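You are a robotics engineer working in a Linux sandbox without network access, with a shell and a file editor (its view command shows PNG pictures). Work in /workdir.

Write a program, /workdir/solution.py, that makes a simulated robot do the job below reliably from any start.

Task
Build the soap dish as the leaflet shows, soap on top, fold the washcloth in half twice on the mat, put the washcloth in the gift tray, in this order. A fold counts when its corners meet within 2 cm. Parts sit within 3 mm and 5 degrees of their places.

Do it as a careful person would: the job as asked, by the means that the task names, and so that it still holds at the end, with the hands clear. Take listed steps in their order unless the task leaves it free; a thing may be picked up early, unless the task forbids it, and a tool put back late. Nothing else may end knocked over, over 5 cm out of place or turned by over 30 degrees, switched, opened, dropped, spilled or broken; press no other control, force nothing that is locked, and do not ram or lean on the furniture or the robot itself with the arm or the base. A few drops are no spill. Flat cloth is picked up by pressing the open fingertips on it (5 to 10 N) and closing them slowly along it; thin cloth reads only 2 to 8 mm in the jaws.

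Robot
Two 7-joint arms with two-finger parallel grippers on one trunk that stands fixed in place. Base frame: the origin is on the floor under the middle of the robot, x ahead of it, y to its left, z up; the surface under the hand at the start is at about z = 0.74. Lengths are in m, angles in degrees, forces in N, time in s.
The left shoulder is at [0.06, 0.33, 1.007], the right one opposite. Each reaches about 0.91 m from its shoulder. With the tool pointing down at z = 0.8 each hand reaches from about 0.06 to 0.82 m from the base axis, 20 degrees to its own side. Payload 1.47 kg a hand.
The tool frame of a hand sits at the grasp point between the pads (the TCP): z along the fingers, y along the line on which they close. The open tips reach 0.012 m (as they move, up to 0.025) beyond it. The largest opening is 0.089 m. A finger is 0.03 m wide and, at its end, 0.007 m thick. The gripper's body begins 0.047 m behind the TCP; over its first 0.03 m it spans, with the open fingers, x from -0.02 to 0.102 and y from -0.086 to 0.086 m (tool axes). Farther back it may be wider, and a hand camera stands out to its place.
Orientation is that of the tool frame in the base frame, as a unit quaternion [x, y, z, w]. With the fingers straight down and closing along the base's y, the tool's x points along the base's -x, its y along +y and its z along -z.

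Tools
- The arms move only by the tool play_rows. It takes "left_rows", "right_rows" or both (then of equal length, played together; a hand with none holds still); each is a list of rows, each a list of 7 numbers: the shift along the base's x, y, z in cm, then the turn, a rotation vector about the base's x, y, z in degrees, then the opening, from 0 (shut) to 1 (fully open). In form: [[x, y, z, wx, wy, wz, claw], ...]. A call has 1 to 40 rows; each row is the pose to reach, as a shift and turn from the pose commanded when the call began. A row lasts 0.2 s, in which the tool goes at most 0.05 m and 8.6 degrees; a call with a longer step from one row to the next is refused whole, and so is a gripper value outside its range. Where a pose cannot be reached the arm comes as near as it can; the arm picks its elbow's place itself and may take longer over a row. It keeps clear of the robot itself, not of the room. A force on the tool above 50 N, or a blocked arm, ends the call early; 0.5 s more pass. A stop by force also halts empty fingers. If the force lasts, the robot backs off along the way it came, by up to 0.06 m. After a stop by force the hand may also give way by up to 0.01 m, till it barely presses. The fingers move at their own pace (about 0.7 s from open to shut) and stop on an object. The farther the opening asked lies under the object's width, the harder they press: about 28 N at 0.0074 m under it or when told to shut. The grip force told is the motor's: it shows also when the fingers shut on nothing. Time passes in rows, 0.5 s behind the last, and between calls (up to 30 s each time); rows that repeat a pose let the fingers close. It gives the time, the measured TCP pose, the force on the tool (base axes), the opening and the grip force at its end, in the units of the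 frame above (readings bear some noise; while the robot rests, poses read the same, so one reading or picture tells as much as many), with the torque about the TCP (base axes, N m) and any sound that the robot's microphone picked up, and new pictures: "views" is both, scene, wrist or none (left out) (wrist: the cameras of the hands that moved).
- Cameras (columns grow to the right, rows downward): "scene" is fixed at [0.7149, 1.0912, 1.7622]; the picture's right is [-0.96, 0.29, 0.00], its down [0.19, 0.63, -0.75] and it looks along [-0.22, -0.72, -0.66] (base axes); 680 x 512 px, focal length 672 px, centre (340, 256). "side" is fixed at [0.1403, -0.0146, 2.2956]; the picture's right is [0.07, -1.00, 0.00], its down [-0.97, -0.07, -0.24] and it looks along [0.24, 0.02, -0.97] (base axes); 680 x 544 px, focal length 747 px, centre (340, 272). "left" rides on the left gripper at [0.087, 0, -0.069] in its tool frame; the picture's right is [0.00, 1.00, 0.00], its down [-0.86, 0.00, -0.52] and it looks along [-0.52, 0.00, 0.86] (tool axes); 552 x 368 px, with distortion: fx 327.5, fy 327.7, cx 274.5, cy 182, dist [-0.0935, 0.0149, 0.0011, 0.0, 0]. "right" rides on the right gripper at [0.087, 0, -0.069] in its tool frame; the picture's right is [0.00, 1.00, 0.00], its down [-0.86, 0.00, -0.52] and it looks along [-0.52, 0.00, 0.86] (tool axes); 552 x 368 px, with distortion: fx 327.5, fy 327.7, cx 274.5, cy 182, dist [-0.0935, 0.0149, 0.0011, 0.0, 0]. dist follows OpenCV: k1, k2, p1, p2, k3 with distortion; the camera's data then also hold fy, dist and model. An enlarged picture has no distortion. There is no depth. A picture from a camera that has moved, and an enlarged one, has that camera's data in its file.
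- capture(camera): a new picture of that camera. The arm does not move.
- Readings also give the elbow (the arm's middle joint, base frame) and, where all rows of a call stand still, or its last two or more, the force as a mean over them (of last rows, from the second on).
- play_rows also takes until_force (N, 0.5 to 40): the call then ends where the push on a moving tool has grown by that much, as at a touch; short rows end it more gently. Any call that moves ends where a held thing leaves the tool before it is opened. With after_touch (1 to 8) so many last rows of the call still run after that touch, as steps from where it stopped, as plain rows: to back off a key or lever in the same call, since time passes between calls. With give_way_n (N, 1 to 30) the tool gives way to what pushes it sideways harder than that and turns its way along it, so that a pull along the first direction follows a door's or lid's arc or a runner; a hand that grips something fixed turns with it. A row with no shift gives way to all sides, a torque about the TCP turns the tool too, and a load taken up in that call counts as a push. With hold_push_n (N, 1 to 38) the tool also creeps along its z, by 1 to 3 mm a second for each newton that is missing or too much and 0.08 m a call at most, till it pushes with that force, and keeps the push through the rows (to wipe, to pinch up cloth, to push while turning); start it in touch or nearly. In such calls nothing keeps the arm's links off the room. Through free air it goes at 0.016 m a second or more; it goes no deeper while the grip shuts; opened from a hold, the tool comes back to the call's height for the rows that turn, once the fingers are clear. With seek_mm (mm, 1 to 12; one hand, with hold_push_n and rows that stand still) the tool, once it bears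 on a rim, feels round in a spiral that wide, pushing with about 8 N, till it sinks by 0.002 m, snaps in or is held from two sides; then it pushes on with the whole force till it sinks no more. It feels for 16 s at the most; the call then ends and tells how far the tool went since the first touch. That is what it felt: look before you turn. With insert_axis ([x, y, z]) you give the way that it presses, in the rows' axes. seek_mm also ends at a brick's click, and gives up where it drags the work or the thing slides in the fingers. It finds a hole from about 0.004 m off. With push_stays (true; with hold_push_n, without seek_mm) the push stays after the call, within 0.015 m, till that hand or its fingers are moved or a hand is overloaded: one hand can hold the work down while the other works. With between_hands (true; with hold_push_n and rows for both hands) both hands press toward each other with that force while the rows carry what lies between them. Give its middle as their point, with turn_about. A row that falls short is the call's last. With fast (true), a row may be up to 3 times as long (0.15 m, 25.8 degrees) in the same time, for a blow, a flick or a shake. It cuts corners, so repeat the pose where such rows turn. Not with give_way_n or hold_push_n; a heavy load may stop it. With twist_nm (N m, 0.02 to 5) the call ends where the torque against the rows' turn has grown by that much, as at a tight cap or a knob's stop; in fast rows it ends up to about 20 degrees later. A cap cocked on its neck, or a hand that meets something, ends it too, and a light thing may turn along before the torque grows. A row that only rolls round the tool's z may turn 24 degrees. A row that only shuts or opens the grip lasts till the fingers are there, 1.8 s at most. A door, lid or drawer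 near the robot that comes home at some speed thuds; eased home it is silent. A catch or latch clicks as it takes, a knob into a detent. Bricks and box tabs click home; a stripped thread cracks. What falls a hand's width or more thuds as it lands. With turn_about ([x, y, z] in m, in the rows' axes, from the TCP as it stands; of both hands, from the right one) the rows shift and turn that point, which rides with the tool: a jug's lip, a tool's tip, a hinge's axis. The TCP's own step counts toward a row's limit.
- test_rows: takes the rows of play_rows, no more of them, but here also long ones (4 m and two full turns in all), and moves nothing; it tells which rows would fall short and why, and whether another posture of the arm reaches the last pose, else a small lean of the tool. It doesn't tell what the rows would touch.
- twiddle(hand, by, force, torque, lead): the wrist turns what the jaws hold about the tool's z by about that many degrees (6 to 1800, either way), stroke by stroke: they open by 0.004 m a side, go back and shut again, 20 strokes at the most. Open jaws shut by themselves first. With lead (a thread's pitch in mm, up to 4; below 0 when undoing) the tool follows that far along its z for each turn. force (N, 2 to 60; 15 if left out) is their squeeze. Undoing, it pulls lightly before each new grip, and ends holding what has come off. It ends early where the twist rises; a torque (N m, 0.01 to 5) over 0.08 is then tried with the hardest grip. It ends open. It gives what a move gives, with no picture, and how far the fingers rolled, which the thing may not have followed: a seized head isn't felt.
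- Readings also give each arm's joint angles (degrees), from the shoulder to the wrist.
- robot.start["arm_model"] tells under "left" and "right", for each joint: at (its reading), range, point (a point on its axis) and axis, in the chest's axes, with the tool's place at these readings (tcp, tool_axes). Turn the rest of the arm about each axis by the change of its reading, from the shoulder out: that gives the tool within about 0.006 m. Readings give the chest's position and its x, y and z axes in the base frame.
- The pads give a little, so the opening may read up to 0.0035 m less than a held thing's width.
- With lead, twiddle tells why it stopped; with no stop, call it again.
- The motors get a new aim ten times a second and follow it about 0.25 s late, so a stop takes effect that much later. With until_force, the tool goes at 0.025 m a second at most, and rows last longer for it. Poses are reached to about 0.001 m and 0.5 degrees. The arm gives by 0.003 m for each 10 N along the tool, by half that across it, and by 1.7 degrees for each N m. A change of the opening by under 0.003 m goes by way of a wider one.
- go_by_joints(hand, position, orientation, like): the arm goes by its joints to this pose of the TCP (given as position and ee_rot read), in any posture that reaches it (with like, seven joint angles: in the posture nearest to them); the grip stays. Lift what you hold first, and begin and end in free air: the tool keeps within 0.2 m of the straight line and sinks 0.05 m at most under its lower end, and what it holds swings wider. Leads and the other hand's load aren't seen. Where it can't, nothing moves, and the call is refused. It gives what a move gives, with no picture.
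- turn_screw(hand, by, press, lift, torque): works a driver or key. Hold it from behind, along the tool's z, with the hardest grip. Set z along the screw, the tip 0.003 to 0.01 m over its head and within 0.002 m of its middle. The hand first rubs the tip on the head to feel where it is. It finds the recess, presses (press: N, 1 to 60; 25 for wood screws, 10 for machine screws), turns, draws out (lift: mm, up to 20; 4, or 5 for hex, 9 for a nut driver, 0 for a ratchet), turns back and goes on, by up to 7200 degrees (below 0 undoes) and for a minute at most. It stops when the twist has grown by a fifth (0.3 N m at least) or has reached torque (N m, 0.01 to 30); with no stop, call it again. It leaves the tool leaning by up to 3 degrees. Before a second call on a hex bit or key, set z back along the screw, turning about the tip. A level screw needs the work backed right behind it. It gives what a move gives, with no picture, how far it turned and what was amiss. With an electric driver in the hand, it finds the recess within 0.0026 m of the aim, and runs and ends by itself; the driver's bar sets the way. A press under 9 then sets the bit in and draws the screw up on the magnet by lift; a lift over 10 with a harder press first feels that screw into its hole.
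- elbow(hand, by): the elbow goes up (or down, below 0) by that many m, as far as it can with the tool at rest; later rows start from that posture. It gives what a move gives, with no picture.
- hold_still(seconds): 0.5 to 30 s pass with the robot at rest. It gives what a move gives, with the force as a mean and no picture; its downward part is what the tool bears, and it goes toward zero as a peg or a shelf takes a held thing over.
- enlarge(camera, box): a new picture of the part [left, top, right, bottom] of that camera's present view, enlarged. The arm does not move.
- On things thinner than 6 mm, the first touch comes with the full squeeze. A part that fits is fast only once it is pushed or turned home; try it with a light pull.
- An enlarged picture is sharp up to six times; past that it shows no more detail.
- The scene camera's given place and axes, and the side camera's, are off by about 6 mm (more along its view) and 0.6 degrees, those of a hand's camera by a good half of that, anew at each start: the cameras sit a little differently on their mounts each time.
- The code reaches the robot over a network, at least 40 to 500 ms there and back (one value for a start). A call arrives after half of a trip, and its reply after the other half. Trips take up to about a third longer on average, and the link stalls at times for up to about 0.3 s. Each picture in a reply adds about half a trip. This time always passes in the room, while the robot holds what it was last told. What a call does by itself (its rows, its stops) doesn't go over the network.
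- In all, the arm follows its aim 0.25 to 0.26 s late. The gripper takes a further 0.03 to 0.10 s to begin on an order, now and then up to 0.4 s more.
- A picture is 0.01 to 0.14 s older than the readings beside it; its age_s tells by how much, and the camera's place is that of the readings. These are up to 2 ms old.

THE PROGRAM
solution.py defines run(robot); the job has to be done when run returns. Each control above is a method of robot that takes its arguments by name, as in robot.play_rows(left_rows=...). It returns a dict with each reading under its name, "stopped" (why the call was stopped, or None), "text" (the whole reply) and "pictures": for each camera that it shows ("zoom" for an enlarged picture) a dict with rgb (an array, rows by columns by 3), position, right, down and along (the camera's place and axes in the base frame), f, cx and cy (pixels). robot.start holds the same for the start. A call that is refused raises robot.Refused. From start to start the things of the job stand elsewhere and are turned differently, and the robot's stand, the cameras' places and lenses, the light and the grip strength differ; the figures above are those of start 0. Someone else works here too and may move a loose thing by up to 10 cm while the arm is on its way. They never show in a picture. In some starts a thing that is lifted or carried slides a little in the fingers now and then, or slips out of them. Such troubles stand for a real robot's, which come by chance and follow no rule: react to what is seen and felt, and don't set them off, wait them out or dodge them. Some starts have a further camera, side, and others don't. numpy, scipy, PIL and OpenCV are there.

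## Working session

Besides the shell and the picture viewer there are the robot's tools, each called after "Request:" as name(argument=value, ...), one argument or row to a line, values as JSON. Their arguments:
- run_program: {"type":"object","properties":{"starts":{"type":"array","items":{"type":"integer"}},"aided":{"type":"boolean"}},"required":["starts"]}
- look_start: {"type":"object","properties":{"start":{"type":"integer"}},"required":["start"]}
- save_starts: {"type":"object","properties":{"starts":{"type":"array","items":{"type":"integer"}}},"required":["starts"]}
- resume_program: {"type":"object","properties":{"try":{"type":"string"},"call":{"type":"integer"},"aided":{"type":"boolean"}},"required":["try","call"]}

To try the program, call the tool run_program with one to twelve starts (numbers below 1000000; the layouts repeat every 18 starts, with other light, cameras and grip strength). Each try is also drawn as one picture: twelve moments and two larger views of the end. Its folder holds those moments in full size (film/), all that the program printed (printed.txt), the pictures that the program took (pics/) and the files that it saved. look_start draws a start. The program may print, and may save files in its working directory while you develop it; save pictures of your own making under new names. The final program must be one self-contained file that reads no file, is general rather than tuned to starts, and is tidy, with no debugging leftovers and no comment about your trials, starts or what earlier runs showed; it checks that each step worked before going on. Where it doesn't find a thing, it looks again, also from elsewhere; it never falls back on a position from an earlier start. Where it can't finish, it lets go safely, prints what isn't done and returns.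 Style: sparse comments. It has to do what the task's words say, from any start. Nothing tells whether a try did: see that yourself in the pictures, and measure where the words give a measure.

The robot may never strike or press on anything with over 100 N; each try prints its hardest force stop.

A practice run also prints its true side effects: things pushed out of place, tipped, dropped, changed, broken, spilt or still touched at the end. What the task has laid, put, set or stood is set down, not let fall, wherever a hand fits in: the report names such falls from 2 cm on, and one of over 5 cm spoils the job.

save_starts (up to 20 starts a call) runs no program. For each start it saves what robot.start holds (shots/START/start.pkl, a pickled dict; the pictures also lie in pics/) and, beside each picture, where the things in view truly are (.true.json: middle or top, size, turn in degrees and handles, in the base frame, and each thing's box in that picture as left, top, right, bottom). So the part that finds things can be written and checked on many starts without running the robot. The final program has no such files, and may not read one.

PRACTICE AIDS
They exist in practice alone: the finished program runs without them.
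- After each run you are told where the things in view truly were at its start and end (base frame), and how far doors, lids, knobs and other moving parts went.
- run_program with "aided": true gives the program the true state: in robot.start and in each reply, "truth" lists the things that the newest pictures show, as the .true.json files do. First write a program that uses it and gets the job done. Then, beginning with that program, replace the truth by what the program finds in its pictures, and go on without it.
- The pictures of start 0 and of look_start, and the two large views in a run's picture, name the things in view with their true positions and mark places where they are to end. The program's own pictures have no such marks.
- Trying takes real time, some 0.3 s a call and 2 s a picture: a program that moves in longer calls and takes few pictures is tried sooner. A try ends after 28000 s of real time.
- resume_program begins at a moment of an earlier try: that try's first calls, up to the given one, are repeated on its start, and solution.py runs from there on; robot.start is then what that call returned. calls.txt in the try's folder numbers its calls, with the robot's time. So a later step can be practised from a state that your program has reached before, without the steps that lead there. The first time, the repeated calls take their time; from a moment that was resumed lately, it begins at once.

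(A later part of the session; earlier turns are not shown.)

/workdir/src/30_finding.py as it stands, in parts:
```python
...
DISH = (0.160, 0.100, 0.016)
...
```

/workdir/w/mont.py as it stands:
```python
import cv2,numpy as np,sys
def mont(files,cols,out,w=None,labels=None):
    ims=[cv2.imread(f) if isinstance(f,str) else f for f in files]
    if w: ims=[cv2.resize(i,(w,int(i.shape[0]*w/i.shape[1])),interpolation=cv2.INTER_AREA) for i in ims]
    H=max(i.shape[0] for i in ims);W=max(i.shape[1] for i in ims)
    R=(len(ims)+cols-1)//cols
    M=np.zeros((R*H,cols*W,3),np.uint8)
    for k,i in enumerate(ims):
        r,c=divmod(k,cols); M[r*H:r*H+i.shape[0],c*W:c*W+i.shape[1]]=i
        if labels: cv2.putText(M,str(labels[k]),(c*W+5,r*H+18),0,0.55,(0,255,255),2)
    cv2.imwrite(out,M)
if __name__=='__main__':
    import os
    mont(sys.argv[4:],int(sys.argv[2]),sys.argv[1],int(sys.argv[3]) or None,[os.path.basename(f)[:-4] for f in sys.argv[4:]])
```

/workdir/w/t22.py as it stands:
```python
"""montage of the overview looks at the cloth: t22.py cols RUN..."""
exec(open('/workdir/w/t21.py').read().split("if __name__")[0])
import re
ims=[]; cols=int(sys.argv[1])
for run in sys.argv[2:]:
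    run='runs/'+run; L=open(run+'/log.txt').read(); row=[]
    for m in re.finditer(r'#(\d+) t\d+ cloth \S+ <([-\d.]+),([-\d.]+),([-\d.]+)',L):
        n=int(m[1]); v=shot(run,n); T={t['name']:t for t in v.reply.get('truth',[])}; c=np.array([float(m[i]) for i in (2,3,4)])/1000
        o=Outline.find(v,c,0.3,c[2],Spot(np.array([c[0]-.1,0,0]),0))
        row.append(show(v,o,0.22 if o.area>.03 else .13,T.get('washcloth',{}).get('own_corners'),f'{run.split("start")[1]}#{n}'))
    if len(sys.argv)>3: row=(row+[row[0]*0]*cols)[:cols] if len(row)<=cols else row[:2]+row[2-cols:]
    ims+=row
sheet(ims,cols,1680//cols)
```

```bash
cd /workdir
cat > w/cl.sh <<'EOF'
#!/bin/bash
# cloth log digest: cl.sh RUN...
for r in "$@"; do echo "== $r"; sed -n '/DISH DONE/,$p' /workdir/runs/$r/log.txt | grep -E "STATE|TROUBLE|REOPEN|FAILED|CRASH|STOP|DONE|SOUND|short|draw |File|Error" | cut -c1-${W:-170}; done
EOF
chmod +x w/cl.sh; w/cl.sh 051_start{1,5,8,11,12,14,16}
```

```text
== 051_start1
#222 t411 DISH DONE
#224 t416 STATE 0 False 
#224 t416 REOPEN 0 the washcloth does not have its due shape
#237 t441 STATE 0 False 
#237 t441 REOPEN 0 the washcloth does not have its due shape
#239 t445 TROUBLE the washcloth is not where it was
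#245 t454 STATE 0 False 
#245 t454 REOPEN 0 the washcloth does not have its due shape
#246 t457 TROUBLE the washcloth is not where it was
#252 t466 STATE 0 False 
#252 t466 REOPEN 0 the washcloth does not have its due shape
#253 t468 TROUBLE the washcloth is not where it was
#258 t474 STATE 0 False 
#258 t474 REOPEN 0 the washcloth does not have its due shape
#271 t503 STATE 0 False 
#271 t503 REOPEN 0 the washcloth does not have its due shape
#282 t529 STATE 0 False 
#282 t529 REOPEN 0 the washcloth does not have its due shape
#303 t580 STATE 0 False 
#303 t580 REOPEN 0 the washcloth does not have its due shape
#322 t624 STATE 0 True 
#335 t661 STATE 1 True top-bottom (-2,-3) (-3,-2)
#348 t688 STATE 2 True order [1, 0, 3, 2] along [0, 0, 2, -15] across [0, -1, -4, -1] z [5, 10, 17, 26] xy 17 xyz 26
#351 t696 short [right] None [[P<543.6,95.9,867.3 y-124.2 l0.3,-0.1> P<548.2,97.2,875.0 y-124.3 l0.0,0.0> [28.7 41 18.3 77 -13.5 64 -7]]]
#359 t708 TROUBLE the fingers did not take all four layers flat
#365 t718 STATE 2 True order [1, 0, 3, 2] along [0, 2, 4, -11] across [0, 3, -2, 2] z [5, 12, 18, 28] xy 15 xyz 26
#380 t753 STATE 2 True order [1, 0, 3, 2] along [0, 2, 0, -13] across [0, 1, -12, -14] z [9, 15, 20, 30] xy 21 xyz 28
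#380 t753 ALL DONE
== 051_start5
#182 t372 DISH DONE
#184 t378 STATE 0 False 
#184 t378 REOPEN 0 the washcloth does not have its due shape
#196 t405 STATE 0 False 
#196 t405 REOPEN 0 the washcloth does not have its due shape
#216 t454 STATE 0 True 
#228 t498 STATE 1 True top-bottom (-3,-1) (-3,-1)
#243 t538 STATE 2 True order [2, 1, 0, 3] along [0, 0, 3, -12] across [0, -3, -1, 0] z [3, 10, 16, 24] xy 15 xyz 24
#257 t574 STATE 2 True order [2, 1, 0, 3] along [0, 1, 1, -15] across [0, -11, -11, -12] z [8, 16, 26, 34] xy 19 xyz 32
#257 t574 ALL DONE
== 051_start8
#133 t252 DISH DONE
#135 t257 STATE 0 False 
#135 t257 REOPEN 0 the washcloth does not have its due shape
#147 t283 STATE 0 False 
#147 t283 REOPEN 0 the washcloth does not have its due shape
#156 t298 STOP stopped in row 5 (left hand): the force on the tool passed its limit at 50 N (the readings are from after the stop); the commanded pose is now the measured
#166 t329 STATE 0 True 
#177 t366 STATE 1 True top-bottom (-3,4) (-1,6)
#189 t393 STATE 2 True order [3, 0, 1, 2] along [0, 10, 9, -2] across [0, -2, 3, 5] z [5, 12, 19, 29] xy 13 xyz 25
#200 t414 TROUBLE the fingers did not take all four layers flat
#206 t424 STATE 2 True order [3, 0, 1, 2] along [0, 9, 8, -1] across [0, -4, -2, 3] z [5, 11, 20, 28] xy 12 xyz 23
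#217 t445 TROUBLE the fingers did not take all four layers flat
#223 t455 STATE 2 True order [3, 0, 1, 2] along [0, 10, 9, -2] across [0, -3, 0, 2] z [5, 11, 19, 28] xy 13 xyz 23
#233 t475 TROUBLE the fingers did not take all four layers flat
#239 t485 STATE 2 True order [3, 0, 1, 2] along [0, 11, 9, -1] across [0, 0, 1, 5] z [5, 11, 18, 28] xy 13 xyz 24
#250 t506 TROUBLE the fingers did not take all four layers flat
#256 t516 STATE 2 True order [3, 0, 1, 2] along [0, 10, 8, -2] across [0, 2, 2, 5] z [5, 12, 20, 30] xy 13 xyz 26
#271 t555 STATE 2 True order [3, 0, 1, 2] along [0, 8, 5, -6] across [0, -14, -11, -7] z [7, 27, 37, 47] xy 16 xyz 41
#271 t555 ALL DONE
== 051_start11
#136 t307 DISH DONE
#138 t313 STATE 0 False 
#138 t313 REOPEN 0 the washcloth does not have its due shape
#148 t336 short [left] None [[P<579.9,-218.5,839.9 y-173.8 l5.7,-5.9> P<523.8,-19.1,1142.3 y143.0 l18.5,-14.0> [48 74.7 -7.6 21.7 7.4 75.6 51.4]]]
#150 t339 short [left] None [[P<579.2,-217.5,852.4 y-173.8 l5.7,-5.9> P<523.8,-19.1,1142.3 y143.0 l18.5,-14.0> [47.8 72.1 -5.9 24.4 5.7 75.4 51.6]]]
#153 t345 STATE 0 False 
#153 t345 REOPEN 0 the washcloth does not have its due shape
#163 t366 TROUBLE the fingers missed the washcloth's edge
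#169 t378 STATE 0 False 
#169 t378 REOPEN 0 the washcloth does not have its due shape
#183 t415 STATE 0 False 
#183 t415 REOPEN 0 the washcloth does not have its due shape
#201 t460 short [right] None [[P<790.2,-290.0,828.4 y45.2 l2.5,0.0> P<380.0,-560.3,1000.0 y170.0 l0.0,0.0> [3.6 77.1 -2.6 17.4 2.5 83.1 137.6]]]
#203 t464 short [right] None [[P<789.0,-290.0,839.3 y45.2 l2.4,-0.0> P<380.0,-560.3,1000.0 y170.0 l0.0,0.0> [3.9 76 -4.9 17.6 4.6 84 137.2]]]
#208 t478 STATE 0 True 
#220 t523 STATE 1 True top-bottom (-3,2) (3,3)
#233 t557 STATE 2 True order [3, 0, 1, 2] along [0, 12, 12, -3] across [0, -1, -2, 2] z [5, 12, 19, 23] xy 15 xyz 19
#245 t590 STATE 2 True order [3, 0, 1, 2] along [0, 29, 27, 10] across [0, -48, -51, -48] z [7, 8, 13, 19] xy 57 xyz 58
#245 t590 ALL DONE
== 051_start12
#133 t247 DISH DONE
#135 t252 STATE 0 False 
#135 t252 REOPEN 0 the washcloth does not have its due shape
#143 t268 TROUBLE the fingers missed the washcloth's edge
#149 t280 STATE 0 False 
#149 t280 REOPEN 0 the washcloth does not have its due shape
#157 t292 STOP stopped in row 6 (left hand): the held thing left the tool; the commanded pose is now the measured one
#162 t309 STATE 0 False 
#162 t309 REOPEN 0 the washcloth does not have its due shape
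#168 t320 STOP stopped in row 6 (left hand): the held thing left the tool; the commanded pose is now the measured one
#174 t336 STATE 0 False 
#174 t336 REOPEN 0 the washcloth does not have its due shape
#183 t353 TROUBLE the fingers missed the washcloth's edge
#190 t365 STATE 0 False 
#190 t365 REOPEN 0 the washcloth does not have its due shape
#202 t392 STATE 0 False 
#202 t392 REOPEN 0 the washcloth does not have its due shape
#220 t430 short [right] None [[P<724.2,-98.8,866.4 y52.1 l0.8,0.8> P<380.0,-610.9,1000.0 y170.0 l0.0,0.0> [19.2 84.7 1.8 -3.6 -1.4 97.9 147.1]]]
#222 t434 short [right] None [[P<723.9,-100.0,866.9 y52.6 l0.8,0.8> P<380.0,-610.9,1000.0 y170.0 l0.0,0.0> [22.6 77.9 124.4 -4 -124.6 98.8 146.7]]]
#227 t446 STATE 0 False 
#227 t446 REOPEN 0 the washcloth does not have its due shape
#250 t495 STATE 0 True 
#262 t532 STATE 1 True top-bottom (-11,4) (-1,2)
#274 t558 STATE 2 True order [1, 2, 3, 0] along [0, 9, 11, -2] across [0, -1, -2, 6] z [3, 11, 17, 24] xy 15 xyz 22
#288 t593 STATE 2 True order [1, 2, 3, 0] along [0, 23, 24, 18] across [0, -37, -38, -40] z [9, 9, 14, 22] xy 45 xyz 46
#288 t593 ALL DONE
== 051_start14
#123 t244 DISH DONE
#125 t250 STATE 0 False 
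#125 t250 REOPEN 0 the washcloth does not have its due shape
#138 t276 STATE 0 False 
#138 t276 REOPEN 0 the washcloth does not have its due shape
#159 t325 STATE 0 True 
#171 t363 STATE 1 True top-bottom (-1,-4) (-2,-3)
#172 t367 short [right] None [[P<426.6,-148.6,869.6 y-166.1 l0.3,-0.5> P<434.2,-148.6,875.0 y-166.0 l-0.0,-0.0> [7.3 -3.6 19.2 138.1 0.7 45.2 12]]]
#186 t395 STATE 2 True order [2, 1, 0, 3] along [0, -1, 1, -14] across [0, -2, -3, -2] z [5, 12, 18, 25] xy 15 xyz 25
#194 t411 TROUBLE the fingers did not take all four layers flat
#199 t418 STATE 2 True order [2, 1, 0, 3] along [0, 1, 1, -16] across [0, -1, -4, -3] z [5, 11, 19, 29] xy 17 xyz 29
#213 t453 STATE 2 True order [2, 1, 0, 3] along [0, 2, -1, -18] across [0, -9, -24, -24] z [7, 12, 17, 26] xy 30 xyz 36
#213 t453 ALL DONE
== 051_start16
#174 t328 DISH DONE
#176 t332 STATE 0 False 
#176 t332 REOPEN 0 the washcloth does not have its due shape
#183 t347 STOP stopped in row 16 (left hand): the held thing left the tool; the commanded pose is now the measured one
#183 t347 TROUBLE the washcloth slipped out of the fingers
#188 t353 STATE 0 False 
#188 t353 REOPEN 0 the washcloth does not have its due shape
#200 t371 STOP stopped in row 6 (right hand): the held thing left the tool; the commanded pose is now the measured one
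#210 t399 STATE 0 True 
#222 t435 STATE 1 True top-bottom (-8,1) (-2,-0)
#230 t449 TROUBLE the fingers did not take both layers flat
#235 t456 STATE 1 True top-bottom (-6,2) (-2,0)
#252 t491 STATE 2 True order [2, 1, 0, 3] along [0, 7, 6, -2] across [0, -3, -4, 3] z [5, 11, 17, 25] xy 10 xyz 20
#267 t525 STATE 2 True order [1, 2, 0, 3] along [0, -25, -2, -11] across [0, 14, -6, -8] z [7, 7, 13, 24] xy 30 xyz 31
#267 t525 ALL DONE
```

```bash
cd /workdir && W=130 w/cl.sh 051_start0; for s in 0 1 5 8 11 12 14 16; do echo "-- $s"; sed '/DISH DONE/,$d' runs/051_start$s/log.txt | grep -E "TROUBLE|STOP|SOUND|short" | cut -c1-200; done
```

```text
== 051_start0
#149 t272 DISH DONE
#151 t277 STATE 0 False 
#151 t277 REOPEN 0 the washcloth does not have its due shape
#163 t300 STATE 0 False 
#163 t300 REOPEN 0 the washcloth does not have its due shape
#188 t351 STATE 0 True 
#201 t388 STATE 1 True top-bottom (-3,4) (-0,6)
#214 t414 STATE 2 True order [3, 0, 1, 2] along [0, 13, 12, 2] across [0, -1, 0, 4] z [5, 12, 18, 30] xy 13 xyz 25
#224 t432 TROUBLE the fingers did not take all four layers flat
#230 t441 STATE 2 True order [3, 0, 1, 2] along [0, 14, 13, 5] across [0, 3, 3, 8] z [5, 12, 18, 31] xy 15 xyz 27
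#240 t459 TROUBLE the fingers did not take all four layers flat
#246 t468 STATE 2 False order [3, 0, 1, 2] along [0, 16, 15, 6] across [0, 4, 6, 8] z [5, 13, 19, 31] xy 16 xyz 28
#246 t468 REOPEN 2 the washcloth does not have its due shape
#256 t497 STATE 0 False 
#256 t497 REOPEN 0 the washcloth does not have its due shape
#276 t541 STATE 0 False 
#276 t541 REOPEN 0 the washcloth does not have its due shape
#293 t581 STATE 0 False 
#293 t581 REOPEN 0 the washcloth does not have its due shape
#313 t623 STATE 0 True 
#327 t660 STATE 1 True top-bottom (-2,-1) (0,4)
#341 t686 STATE 2 True order [1, 0, 3, 2] along [0, 15, 13, 3] across [0, -1, 0, 1] z [5, 8, 16, 27] xy 15 xyz 22
#351 t705 TROUBLE the fingers did not take all four layers flat
#359 t716 STATE 2 True order [1, 0, 3, 2] along [0, 14, 15, 5] across [0, 0, 0, 4] z [5, 10, 20, 31] xy 15 xyz 27
#369 t735 TROUBLE the fingers did not take all four layers flat
#376 t745 STATE 2 True order [1, 0, 3, 2] along [0, 16, 15, 6] across [0, 4, 3, 8] z [5, 9, 20, 30] xy 16 xyz 27
#386 t763 TROUBLE the fingers did not take all four layers flat
#393 t774 STATE 2 True order [1, 0, 3, 2] along [0, 15, 15, 7] across [0, 0, 2, 7] z [5, 13, 20, 32] xy 16 xyz 29
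#403 t792 TROUBLE the fingers did not take all four layers flat
#410 t802 STATE 2 True order [1, 0, 3, 2] along [0, 15, 16, 7] across [0, 2, 3, 8] z [5, 14, 20, 31] xy 16 xyz 28
#420 t820 TROUBLE the fingers did not take all four layers flat
#427 t830 STATE 2 True order [1, 0, 3, 2] along [0, 17, 16, 7] across [0, 3, 4, 9] z [5, 14, 21, 31] xy 17 xyz 28
#436 t848 TROUBLE the fingers did not take all four layers flat
#443 t859 STATE 2 True order [1, 0, 3, 2] along [0, 17, 17, 10] across [0, 2, 4, 11] z [5, 13, 21, 31] xy 17 xyz 30
#454 t878 TROUBLE the fingers did not take all four layers flat
#461 t889 STATE 2 True order [1, 0, 3, 2] along [0, 15, 16, 6] across [0, 1, 3, 8] z [5, 13, 21, 31] xy 16 xyz 28
#472 t908 TROUBLE the fingers did not take all four layers flat
#479 t918 STATE 2 True order [1, 0, 3, 2] along [0, 15, 17, 7] across [0, 1, 3, 9] z [5, 13, 20, 31] xy 17 xyz 28
#489 t936 TROUBLE the fingers did not take all four layers flat
#496 t946 STATE 2 True order [1, 0, 3, 2] along [0, 15, 17, 7] across [0, 1, 4, 8] z [5, 14, 20, 31] xy 17 xyz 28
#506 t964 TROUBLE the fingers did not take all four layers flat
#513 t975 STATE 2 True order [1, 0, 3, 2] along [0, 16, 17, 8] across [0, 2, 4, 9] z [5, 13, 20, 31] xy 17 xyz 28
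#524 t994 TROUBLE the fingers did not take all four layers flat
#531 t1005 STATE 2 True order [1, 0, 3, 2] along [0, 16, 17, 7] across [0, 2, 4, 9] z [5, 13, 20, 31] xy 17 xyz 28
#542 t1024 TROUBLE the fingers did not take all four layers flat
#546 t1029 FAILED the washcloth does not come out right
-- 0
-- 1
#66 t132 STOP stopped in row 12 (right hand): the held thing left the tool; the commanded pose is now the measured one
#66 t132 TROUBLE a part slipped out of the fingers
#118 t224 TROUBLE a slat lies badly in the fingers
#130 t245 TROUBLE a slat lies badly in the fingers
-- 5
#84 t185 TROUBLE a part slipped out of the fingers
#141 t299 STOP stopped in row 16 (left hand): the held thing left the tool; the commanded pose is now the measured one
#141 t299 TROUBLE a part slipped out of the fingers
-- 8
-- 11
-- 12
-- 14
-- 16
#35 t72 TROUBLE the grip missed
#85 t174 short [right] None [[P<398.9,233.7,860.4 y164.3 l0.1,-0.0> P<396.9,236.9,839.5 y165.0 l-0.0,0.0> [49.5 44.2 14.5 72 -11.1 65.2 80.5]]]
#86 t176 short [right] None [[P<398.9,233.9,850.7 y164.3 l0.1,-0.1> P<396.9,236.9,839.5 y165.0 l-0.0,0.0> [49.6 44.8 14.3 72.4 -11.3 64.2 80.6]]]
#88 t178 short [right] None [[P<394.9,234.2,893.4 y164.6 l-0.3,0.0> P<396.9,236.9,839.5 y165.0 l-0.0,0.0> [49.9 42.1 14.6 69.8 -10.1 69.2 79.8]]]
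#89 t179 STOP stopped in row 1 (left hand): the force on the tool passed its limit at 50 N (the readings are from after the stop); the commanded pose is now the measured one
#89 t179 TROUBLE the right arm does not get to [0.4  0.24 0.84]
#98 t195 short [right] None [[P<398.1,230.6,858.9 y165.1 l0.1,-0.1> P<396.9,236.9,839.5 y165.0 l-0.0,0.0> [42.5 45.4 25.2 72.8 -19.5 66 83.9]]]
#100 t197 short [right] None [[P<396.9,234.0,853.4 y165.1 l0.1,-0.1> P<396.9,236.9,839.5 y165.0 l-0.0,0.0> [49.2 44.6 15.2 72.6 -12 64.5 80.3]]]
#102 t200 short [right] None [[P<397.2,233.7,892.3 y164.9 l-0.1,-0.1> P<396.9,236.9,839.5 y165.0 l-0.0,0.0> [49.4 42.6 15.2 69.4 -10.9 69.5 79.7]]]
#103 t200 STOP stopped in row 1 (left hand): the force on the tool passed its limit at 50 N (the readings are from after the stop); the commanded pose is now the measured one
#103 t200 TROUBLE the right arm does not get to [0.4  0.24 0.84]
#112 t216 short [right] None [[P<393.5,233.2,861.7 y165.1 l-0.3,-0.2> P<396.9,236.9,839.5 y165.0 l-0.0,0.0> [42.3 45.5 26.2 72.4 -20 66.7 84.5]]]
```

```bash
cd /workdir && for s in 0 1 5 8 11 12 14 16; do echo "-- $s"; awk '/STATE 2/{f=1} /STATE [01]/{f=0} f' runs/051_start$s/log.txt | grep -E "edge touch|scoop|STATE 2" | cut -c1-110 | head -16; done; python3 w/t22.py 6 051_start{0,5,11,12,14,16}
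```

```text
-- 0
#214 t414 STATE 2 True order [3, 0, 1, 2] along [0, 13, 12, 2] across [0, -1, 0, 4] z [5, 12, 18, 30] xy 13 xy
#221 t427 edge touch [-0.1238 0.05604 0.8052] [-0.5 -1 3]
#222 t429 scoop [[0.0226 [-1.6 -1.1 6.7]]]
#223 t431 scoop [[0.0158 [-3.7 -0.8 5]]]
#230 t441 STATE 2 True order [3, 0, 1, 2] along [0, 14, 13, 5] across [0, 3, 3, 8] z [5, 12, 18, 31] xy 15 xyz
#237 t454 edge touch [-0.5102 0.3852 0.4052] [-0.3 -0.3 1.3]
#238 t456 scoop [[0.0222 [-3.1 1 6]]]
#239 t458 scoop [[0.0143 [-3.9 1 6.1]]]
#246 t468 STATE 2 False order [3, 0, 1, 2] along [0, 16, 15, 6] across [0, 4, 6, 8] z [5, 13, 19, 31] xy 16 xy
#341 t686 STATE 2 True order [1, 0, 3, 2] along [0, 15, 13, 3] across [0, -1, 0, 1] z [5, 8, 16, 27] xy 15 xyz
#348 t700 edge touch [1.551 0.5799 0.6052] [-1.1 -0.4 2]
#349 t702 scoop [[0.0213 [-0.4 -1.1 6.4]]]
#350 t704 scoop [[0.0158 [-5 -0.2 7.7]]]
#359 t716 STATE 2 True order [1, 0, 3, 2] along [0, 14, 15, 5] across [0, 0, 0, 4] z [5, 10, 20, 31] xy 15 xyz
#366 t730 edge touch [-0.4326 0.5825 0.6052] [-1 -1.3 2.4]
#367 t732 scoop [[0.0207 [-0.1 1.1 5.2]]]
-- 1
#348 t688 STATE 2 True order [1, 0, 3, 2] along [0, 0, 2, -15] across [0, -1, -4, -1] z [5, 10, 17, 26] xy 17 
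#356 t703 edge touch [-0.3601 0.2209 0.4052] [-0.3 -1 2.1]
#357 t705 scoop [[0.0224 [-4.7 -0.7 6.8]]]
#358 t707 scoop [[0.0133 [-3.6 -0.1 5.8]]]
#365 t718 STATE 2 True order [1, 0, 3, 2] along [0, 2, 4, -11] across [0, 3, -2, 2] z [5, 12, 18, 28] xy 15 xy
#373 t733 edge touch [0.4688 0.3592 0.6052] [1.1 -0.3 1.9]
#374 t734 scoop [[0.0215 [-2.4 0.5 6.7]]]
#375 t736 scoop [[0.0091 [-2.2 2 7.1]]]
#380 t753 STATE 2 True order [1, 0, 3, 2] along [0, 2, 0, -13] across [0, 1, -12, -14] z [9, 15, 20, 30] xy 21
-- 5
#243 t538 STATE 2 True order [2, 1, 0, 3] along [0, 0, 3, -12] across [0, -3, -1, 0] z [3, 10, 16, 24] xy 15 x
#250 t554 edge touch [-0.3495 0.749 1.297] [-0.9 -0.7 3.1]
#251 t556 scoop [[0.0221 [-2.7 1.8 4]]]
#252 t558 scoop [[0.0091 [-5.3 -0.6 6.8]]]
#257 t574 STATE 2 True order [2, 1, 0, 3] along [0, 1, 1, -15] across [0, -11, -11, -12] z [8, 16, 26, 34] xy 
-- 8
#189 t393 STATE 2 True order [3, 0, 1, 2] along [0, 10, 9, -2] across [0, -2, 3, 5] z [5, 12, 19, 29] xy 13 xy
#197 t409 edge touch [0.5318 0.4332 0.3052] [-0.5 -1.2 0.4]
#198 t411 scoop [[0.0228 [-2.8 -2.3 8.3]]]
#199 t413 scoop [[0.0142 [-4.3 -0.8 6.3]]]
#206 t424 STATE 2 True order [3, 0, 1, 2] along [0, 9, 8, -1] across [0, -4, -2, 3] z [5, 11, 20, 28] xy 12 xy
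#214 t440 edge touch [0.4396 0.01835 0.2052] [1 0.3 1.2]
#215 t442 scoop [[0.0227 [-3 -2.7 6.9]]]
#216 t444 scoop [[0.0148 [-4.7 -0.5 7.2]]]
#223 t455 STATE 2 True order [3, 0, 1, 2] along [0, 10, 9, -2] across [0, -3, 0, 2] z [5, 11, 19, 28] xy 13 xy
#230 t470 edge touch [-0.4336 -0.03017 0.6052] [0 -0.8 2.2]
#231 t472 scoop [[0.0226 [-4.2 -2.7 7.5]]]
#232 t474 scoop [[0.0156 [-5.1 -0.8 5.6]]]
#239 t485 STATE 2 True order [3, 0, 1, 2] along [0, 11, 9, -1] across [0, 0, 1, 5] z [5, 11, 18, 28] xy 13 xyz
#247 t501 edge touch [-0.7978 -0.02502 0.3052] [-0.4 0.2 1.6]
#248 t503 scoop [[0.0224 [-3.5 -2.5 7.6]]]
#249 t505 scoop [[0.0144 [-3.7 -0.2 5.5]]]
-- 11
#233 t557 STATE 2 True order [3, 0, 1, 2] along [0, 12, 12, -3] across [0, -1, -2, 2] z [5, 12, 19, 23] xy 15 
#238 t569 edge touch [0.5172 -0.3766 0.6052] [-1.8 -0.4 1.7]
#239 t571 scoop [[0.0206 [-2.2 -1.2 4.6]]]
#240 t573 scoop [[0.0081 [-4.1 -1.1 6.1]]]
#245 t590 STATE 2 True order [3, 0, 1, 2] along [0, 29, 27, 10] across [0, -48, -51, -48] z [7, 8, 13, 19] xy 
-- 12
#274 t558 STATE 2 True order [1, 2, 3, 0] along [0, 9, 11, -2] across [0, -1, -2, 6] z [3, 11, 17, 24] xy 15 x
#281 t572 edge touch [0.1245 0.1757 1.143] [-1.1 -1 4]
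#282 t574 scoop [[0.0237 [-4.5 0.5 6.4]]]
#283 t576 scoop [[0.0084 [-1.8 1.9 4.4]]]
#288 t593 STATE 2 True order [1, 2, 3, 0] along [0, 23, 24, 18] across [0, -37, -38, -40] z [9, 9, 14, 22] xy 
-- 14
#186 t395 STATE 2 True order [2, 1, 0, 3] along [0, -1, 1, -14] across [0, -2, -3, -2] z [5, 12, 18, 25] xy 15
#192 t407 edge touch [-1.289 -1.409 0.7052] [0.6 0.4 2.3]
#193 t409 scoop [[0.0224 [-5.9 -1.3 8.6]]]
#194 t411 scoop [[0.0078 [-3.7 -0.7 6.1]]]
#199 t418 STATE 2 True order [2, 1, 0, 3] along [0, 1, 1, -16] across [0, -1, -4, -3] z [5, 11, 19, 29] xy 17 
#206 t432 edge touch [0.08064 -0.7327 0.4052] [-0.8 0.4 2.4]
#207 t434 scoop [[0.0215 [-5.5 -0.4 10.2]]]
#208 t436 scoop [[0.0089 [-3.6 -0.2 4.9]]]
#213 t453 STATE 2 True order [2, 1, 0, 3] along [0, 2, -1, -18] across [0, -9, -24, -24] z [7, 12, 17, 26] xy 
-- 16
#252 t491 STATE 2 True order [2, 1, 0, 3] along [0, 7, 6, -2] across [0, -3, -4, 3] z [5, 11, 17, 25] xy 10 xy
#259 t504 edge touch [0.6348 0.7681 0.3052] [-1.7 0.1 2.6]
#260 t506 scoop [[0.0218 [-5 0.9 6.9]]]
#261 t508 scoop [[0.0086 [-2.1 1.1 9.4]]]
#267 t525 STATE 2 True order [1, 2, 0, 3] along [0, -25, -2, -11] across [0, 14, -6, -8] z [7, 7, 13, 24] xy 3
```

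View /workdir/w/a.png

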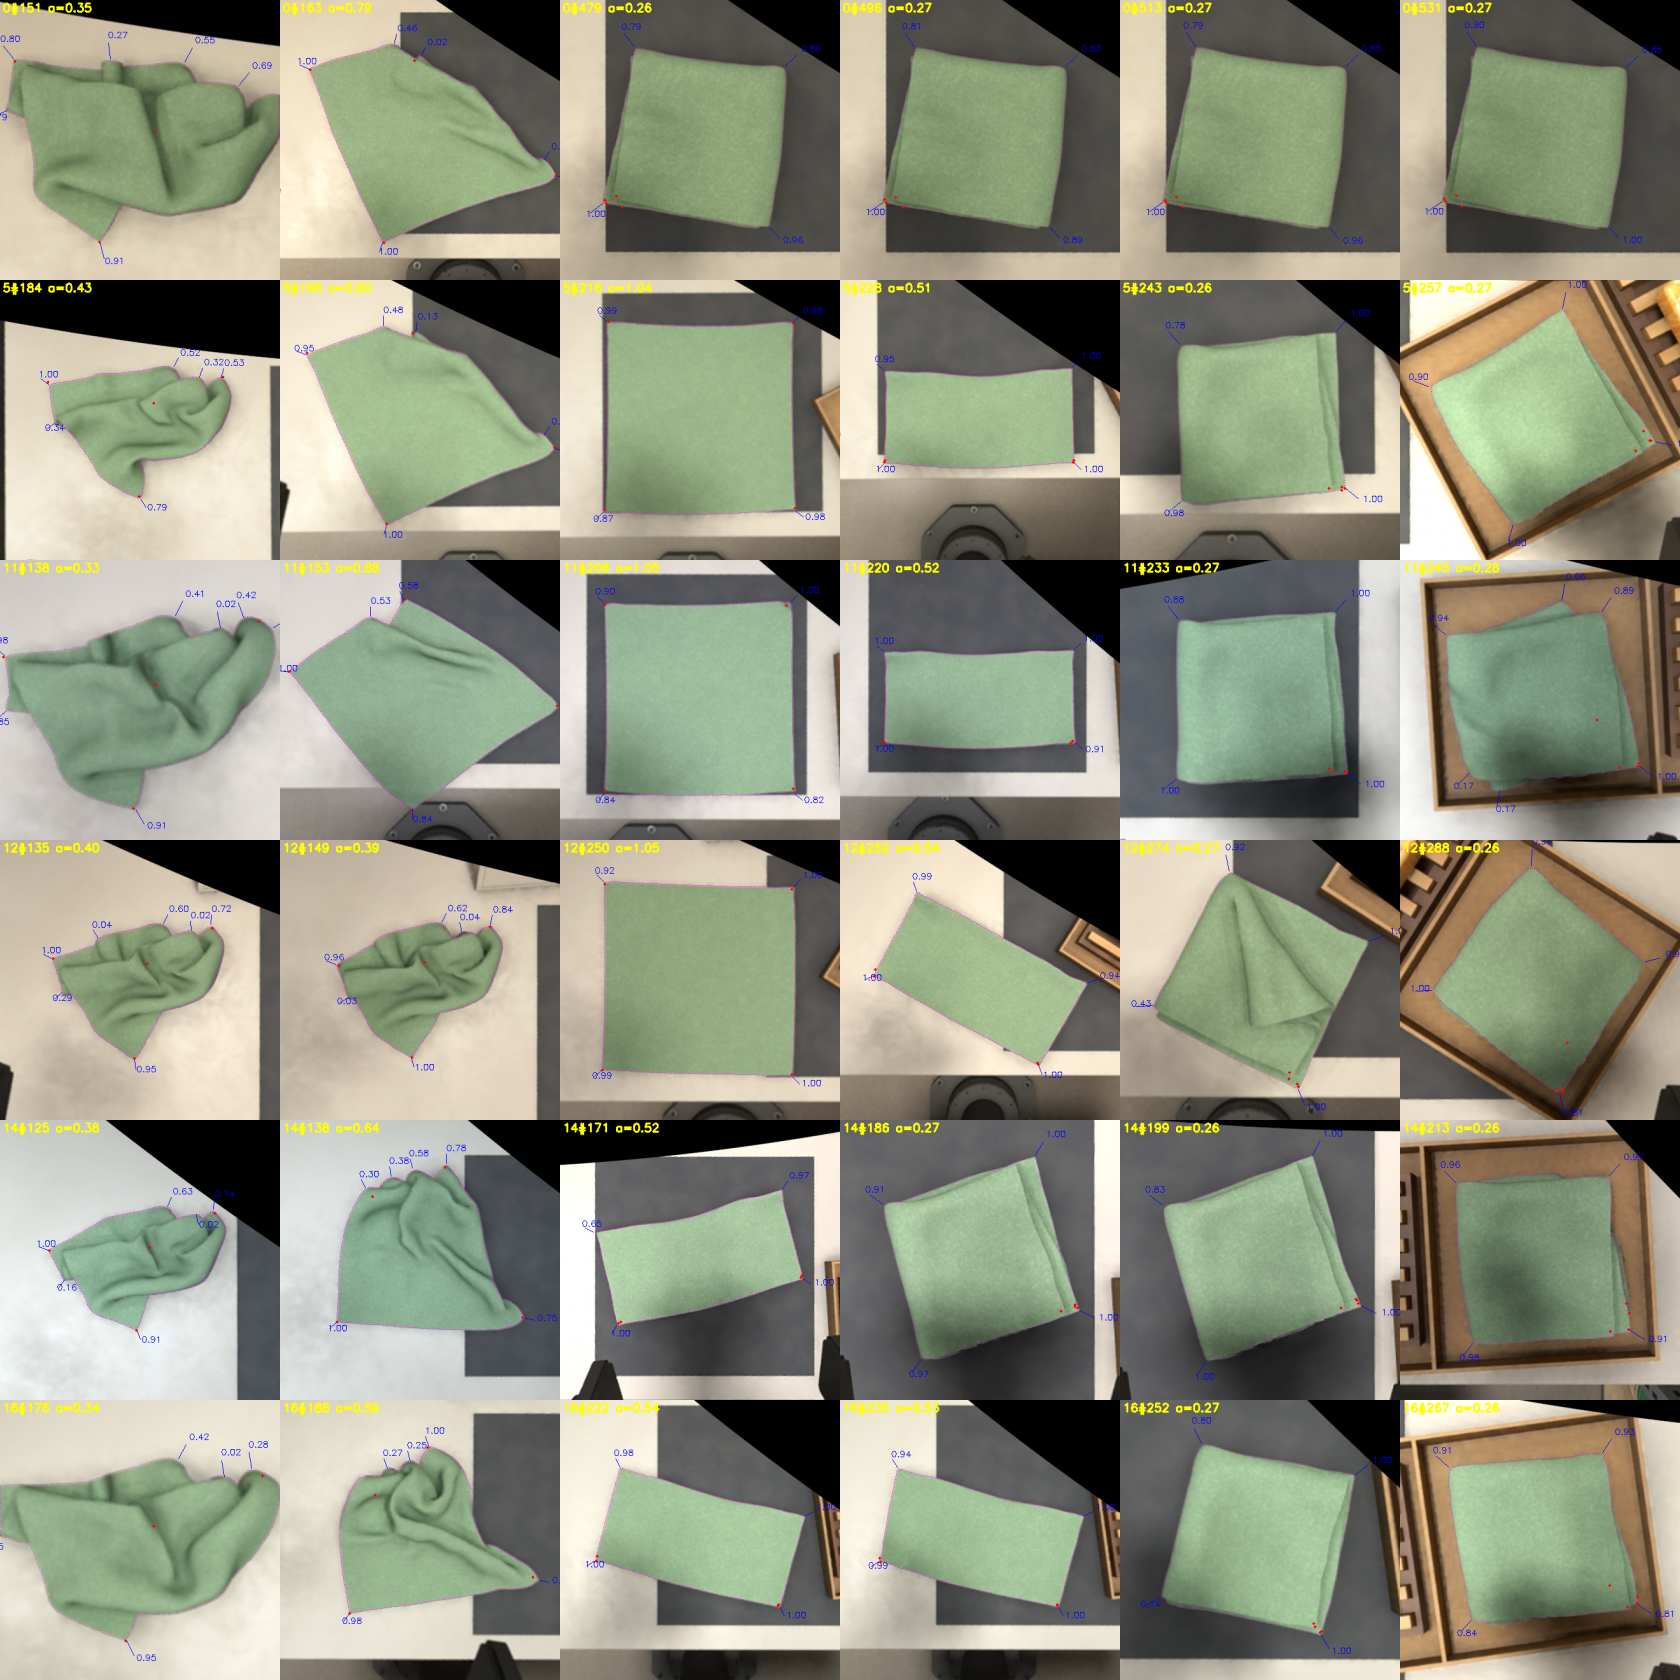

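```bash
cd /workdir && grep -E "^03[2-8]" w/results.txt | cut -c1-230; cat exp/c4.py
```

```text
def variant():
    L=open('/workdir/w/queue.txt').read().strip().split('\n'); open('/workdir/w/queue.txt','w').write('\n'.join(L[1:]))
    res('==',L[0]); return eval(L[0])
def res(*a):
    note(*a); open('/workdir/w/results.txt','a').write(os.path.basename(os.getcwd())[:3]+' '+' '.join(map(_f,a))+'\n')
def scoop(edge,out,yaw,depth,rise,gap,pushed,last):
    def pose(span,a=None):
        a=-math.degrees(math.asin(rise/(span+0.007))) if a is None else a
        return astride(edge+at(-out*depth,rise),out,span,a,yaw)
    a0=-math.degrees(math.asin(rise/(pushed+0.007)))
    return [pose(s) for s in np.linspace(depth+gap,pushed,7)],[pose(pushed*(1-t)+0.0005,a0+(last-a0)*min(1,t*1.3)) for t in np.linspace(0,1,8)[1:]]
def load_share(j,h):
    P=j.pose(h); return np.round(j.force(h),0), round(float((np.array(j.last[h+'_ft_torque'])@P.axes)[0]),2)
def yz(j,h): return [q[1:] for q in in_tool(j,h)]
def run(robot):
    j=ClothFolder(robot); JOB[0]=j; V=variant()
    load_state(j,'/workdir/runs/031_start5/state.pkl')
    for t in robot.start['truth']: TRUTH[t['name']]=t
    ORDER[:]=[2,1,0,3]; side=-1; h='right'
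    def f():
        c=layers(); k=c[:,:2].mean(0); out=heading(180); d=V['d']; inset=V.get('inset',.03)
        edge=k+np.array([0,inset]); yaw=90
        res('mat edge',j.mat.outside(edge,MAT)*1000,j.mat,edge)
        skim,roll=scoop(at(edge,j.floor_under(edge)),out,yaw,d,V.get('rise',.0135),0.01,d-V.get('push',.008),V.get('last',-10))
        j.travel({h:skim[0].raised(0.08)})
        j.move(h,skim[0].raised(0.025),skim[0].raised(0.025),step=0.025); j.settle(h,skim[0].raised(0.025),0.0007,2)
        j.lower(h,j.aim[h].raised(-0.035),6)
        off=j.aim[h].p-skim[0].p; res('touch',off*1000,load_share(j,h))
        path=skim+roll; i0=0
        for i in V.get('phases',(6,13)):
            off=j.aim[h].p-path[i0].p
            j.move(h,*[q.shifted(off*[0,0,1]) for q in path[i0+1:i+1]],turn=8,hold_push_n=V.get('f',7),views='wrist'); i0=i
            res(round(j.opening(h)*1000,1),round(dist(j.pose(h).lean,(0,0))),'dz',round((j.pose(h).p[2]-path[i].p[2])*1000,1),load_share(j,h),yz(j,h),j.last['stopped'] and j.last['stopped'][:90])
        j.grip({h:0}); hold=edge-out*d
        j.move(h,*[tip_pose(hold-heading(bearing(out)+45)*b,z,yaw,-out*l) for b,z,l in((0.005,0.79,10),(0.04,0.86,10),(0.07,0.95,10))],step=0.025,views='wrist'); res('lift',j.opening(h),in_tool(j,h))
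        bay=j.tray.point(BIG_BAY)[:2]; L=V.get('lay',25)
        way=max((heading(j.tray.yaw+90*q) for q in range(1,4) if q!=0),key=lambda w:w@unit(SHOULDER[h][:2]-bay)); note('way',way,j.tray)
        end=bay+way*(0.082-d)+perp(way)*(0.075-inset); y=bearing(way)-90
        go=heading(bearing(way)+V.get('dir',40)); P=[within_reach(h,tip_pose(end+go*u,z,y,-way*l),most=40-l) for u,z,l in((-0.2,0.96,10),(-0.19,0.935,10),(-0.14,0.875,10),(-0.02,0.778,L),(0,0.762,L))]
        j.draw({h:P[:1]*3},step=0.03,views='wrist'); j.draw({h:P[1:]},step=0.015,views='wrist'); res('laid',in_tool(j,h))
        j.move(h,*[P[-1].shifted(at(way*u,up),width=w) for u,up,w in((0.006,0.0,0.02),(0.014,0.004,0.03),(0.03,0.018,0.03),(0.04,0.07,0.03))],step=0.012)
        j.cloth_at=bay; j.look_at_cloth(0.758,0.3); res('IN TRAY',abcd(perp(way),1),j.tray.local(layers().mean(0))*1000)
    guarded(f)
```

```bash
cd /workdir && tail -n 150 w/results.txt | grep -vE "mat edge|touch" | cut -c1-200 | head -70
```

```text
049 == dict(d=.022,draw=.01,short=.005,drag=.008)
049 grasp 0.0042 [[-27 -14 17] [-25 -15 36]] None
050 == dict(d=.023,draw=.013,short=.005)
050 grasp 0.0043 [[-31 -7 13] [-31 -11 22]] None
```

```bash
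cd /workdir && for r in 033 034 035 036 037 038; do echo "-- $r"; grep -vE "mat edge|touch|cloth |TRUE|way " runs/${r}_start5/log.txt | cut -c1-170; done
```

```text
-- 033
#0 t540 == dict(d=.04,inset=.03)
#7 t555 35.4 19 dz -0.5 [[-12 -2 9] -0.36] [[15 23] [15 14] [16 6] [6 -5]] None
#8 t556 19.6 16 dz 3.7 [[-0 2 2] 0.11] [[6 19] [5 12] [9 0] [-8 -9]] None
#9 t558 13.7 10 dz 3.3 [[-5 2 6] -0.09] [[6 22] [5 13] [8 -4] [-5 -10]] None
#11 t562 lift 0.0137 [[28 6 22] [21 5 12] [30 9 -3] [20 -4 -9]]
#13 t569 laid [[29 8 29] [24 4 14] [30 0 -4] [20 -2 -10]]
#15 t574 elbow right 34.28 [-31.7 16 20.6 125.5 28.5 22.2 25.5]
#16 t576 IN TRAY ABCD[2, 1, 0, 3] along [0, -10, 2, -14] across [0, -21, -33, -33] z [8, 10, 13, 25] xy 36 top 0.79 [-4.838 71.45]
-- 034
#0 t540 == dict(d=.03,inset=.03)
#7 t555 24.6 26 dz 0.2 [[-12 0 11] -0.36] [[12 24] [11 16] [11 8] [1 -1]] None
#8 t556 13.3 19 dz 3.1 [[-3 -0 4] -0.06] [[12 19] [5 9] [3 -2] [-6 -4]] None
#9 t558 9.5 10 dz 2.2 [[-5 0 7] -0.03] [[9 19] [5 9] [3 -2] [-3 -4]] None
#11 t562 lift 0.0094 [[30 10 21] [27 4 8] [34 3 -3] [22 -4 -4]]
#13 t569 laid [[29 13 25] [26 5 8] [34 3 -2] [21 -3 -5]]
#15 t574 IN TRAY ABCD[2, 1, 0, 3] along [0, -8, 2, -13] across [0, -12, -16, -16] z [8, 13, 19, 31] xy 20 top 0.781 [-6.124 76.61]
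-- 035
#0 t540 == dict(d=.03,inset=.07,lay=10,phases=(6,13))
#7 t554 25.1 27 dz 0.1 [[-14 -0 11] -0.45] [[13 23] [15 15] [13 10] [5 -1]] None
#8 t557 8.8 11 dz 1 [[-2 3 4] 0.02] [[33 24] [24 4] [18 -4] [2 -11]] None
#10 t560 lift 0.0088 [[56 31 21] [57 13 5] [73 6 -2] [60 -6 -8]]
#12 t568 laid [[58 -7 40] [58 22 17] [72 15 0] [58 5 -8]]
#14 t572 IN TRAY ABCD[2, 1, 0, 3] along [0, 3, 15, 3] across [0, -33, -34, -36] z [9, 8, 10, 22] xy 37 top 0.779 [-5.656 68.22]
-- 036
#0 t540 == dict(d=.028,inset=.05,lay=5,last=-15,phases=(6,13))
#7 t554 23 29 dz 0.1 [[-15 -1 12] -0.42] [[11 24] [13 14] [10 8] [2 -2]] None
#8 t557 9 16 dz 4.4 [[-2 2 5] 0.02] [[25 21] [6 5] [-3 -2] [-13 -5]] None
#10 t561 lift 0.0086 [[39 26 17] [45 5 7] [55 -1 1] [40 -12 -5]]
#12 t568 laid [[47 8 39] [45 12 10] [57 6 5] [41 -9 -4]]
#14 t573 IN TRAY ABCD[2, 1, 0, 3] along [0, -2, 8, -6] across [0, -22, -20, -21] z [8, 13, 19, 33] xy 22 top 0.782 [-11.16 76.1]
-- 037
#0 t540 == dict(d=.033,inset=.013,lay=0,last=15,push=.005)
#6 t554 30.3 22 dz -0.2 [[-10 0 10] -0.29] [[12 24] [12 16] [11 7] [-1 -1]] None
#7 t556 9.5 14 dz 3.5 [[-4 -0 13] -0.16] [[2 22] [3 7] [2 0] [-3 -2]] None
#9 t560 lift 0.0089 [[15 3 22] [11 2 7] [21 1 1] [10 -2 -3]]
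#11 t568 laid [[15 2 21] [11 3 6] [20 1 -1] [9 -3 -3]]
#13 t572 elbow right 27.27 [-40.5 30.1 35 102.2 -20.8 54.4 66.6]
#14 t574 IN TRAY ABCD[2, 1, 0, 3] along [0, -5, 5, -10] across [0, -12, -13, -16] z [8, 14, 19, 30] xy 19 top 0.778 [-11.06 75.21]
-- 038
#0 t540 == dict(d=.03,inset=.013,lay=0,last=-10,push=.008)
#7 t554 24.8 26 dz -0.2 [[-13 -2 11] -0.39] [[10 25] [10 18] [9 8] [2 2]] None
#8 t557 8.9 11 dz 2.7 [[-3 -1 6] -0.01] [[2 22] [3 11] [2 3] [-3 0]] None
#10 t561 lift 0.0089 [[13 2 23] [10 3 11] [20 2 3] [8 -2 0]]
#12 t568 laid [[13 2 22] [11 3 11] [20 1 2] [7 -2 0]]
#14 t572 elbow right -27.79 [-164.4 -27.4 150.4 103.3 16.1 53.5 42.1]
#15 t575 IN TRAY ABCD[2, 1, 0, 3] along [0, -7, 4, -11] across [0, -9, -7, -7] z [8, 14, 20, 31] xy 16 top 0.777 [-8.252 76.29]
```

```bash
cd /workdir
ls runs/051_start8/film | head -20; python3 w/mont.py w/a.png 2 820 runs/051_start8/film/*0[9]* runs/051_start8/film/*1[01]* shots/8/pics/000_side.png 2>&1 | tail -1; ls shots/8/pics
```

```text
00_0s.png
01_29s.png
02_53s.png
03_81s.png
04_107s.png
05_139s.png
06_177s.png
07_224s.png
08_276s.png
09_369s.png
10_460s.png
11_555s.png
000_left.json
000_left.png
000_left.true.json
000_right.json
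000_right.png
000_right.true.json
000_scene.json
000_scene.png
000_scene.true.json
000_side.json
000_side.png
000_side.true.json
```

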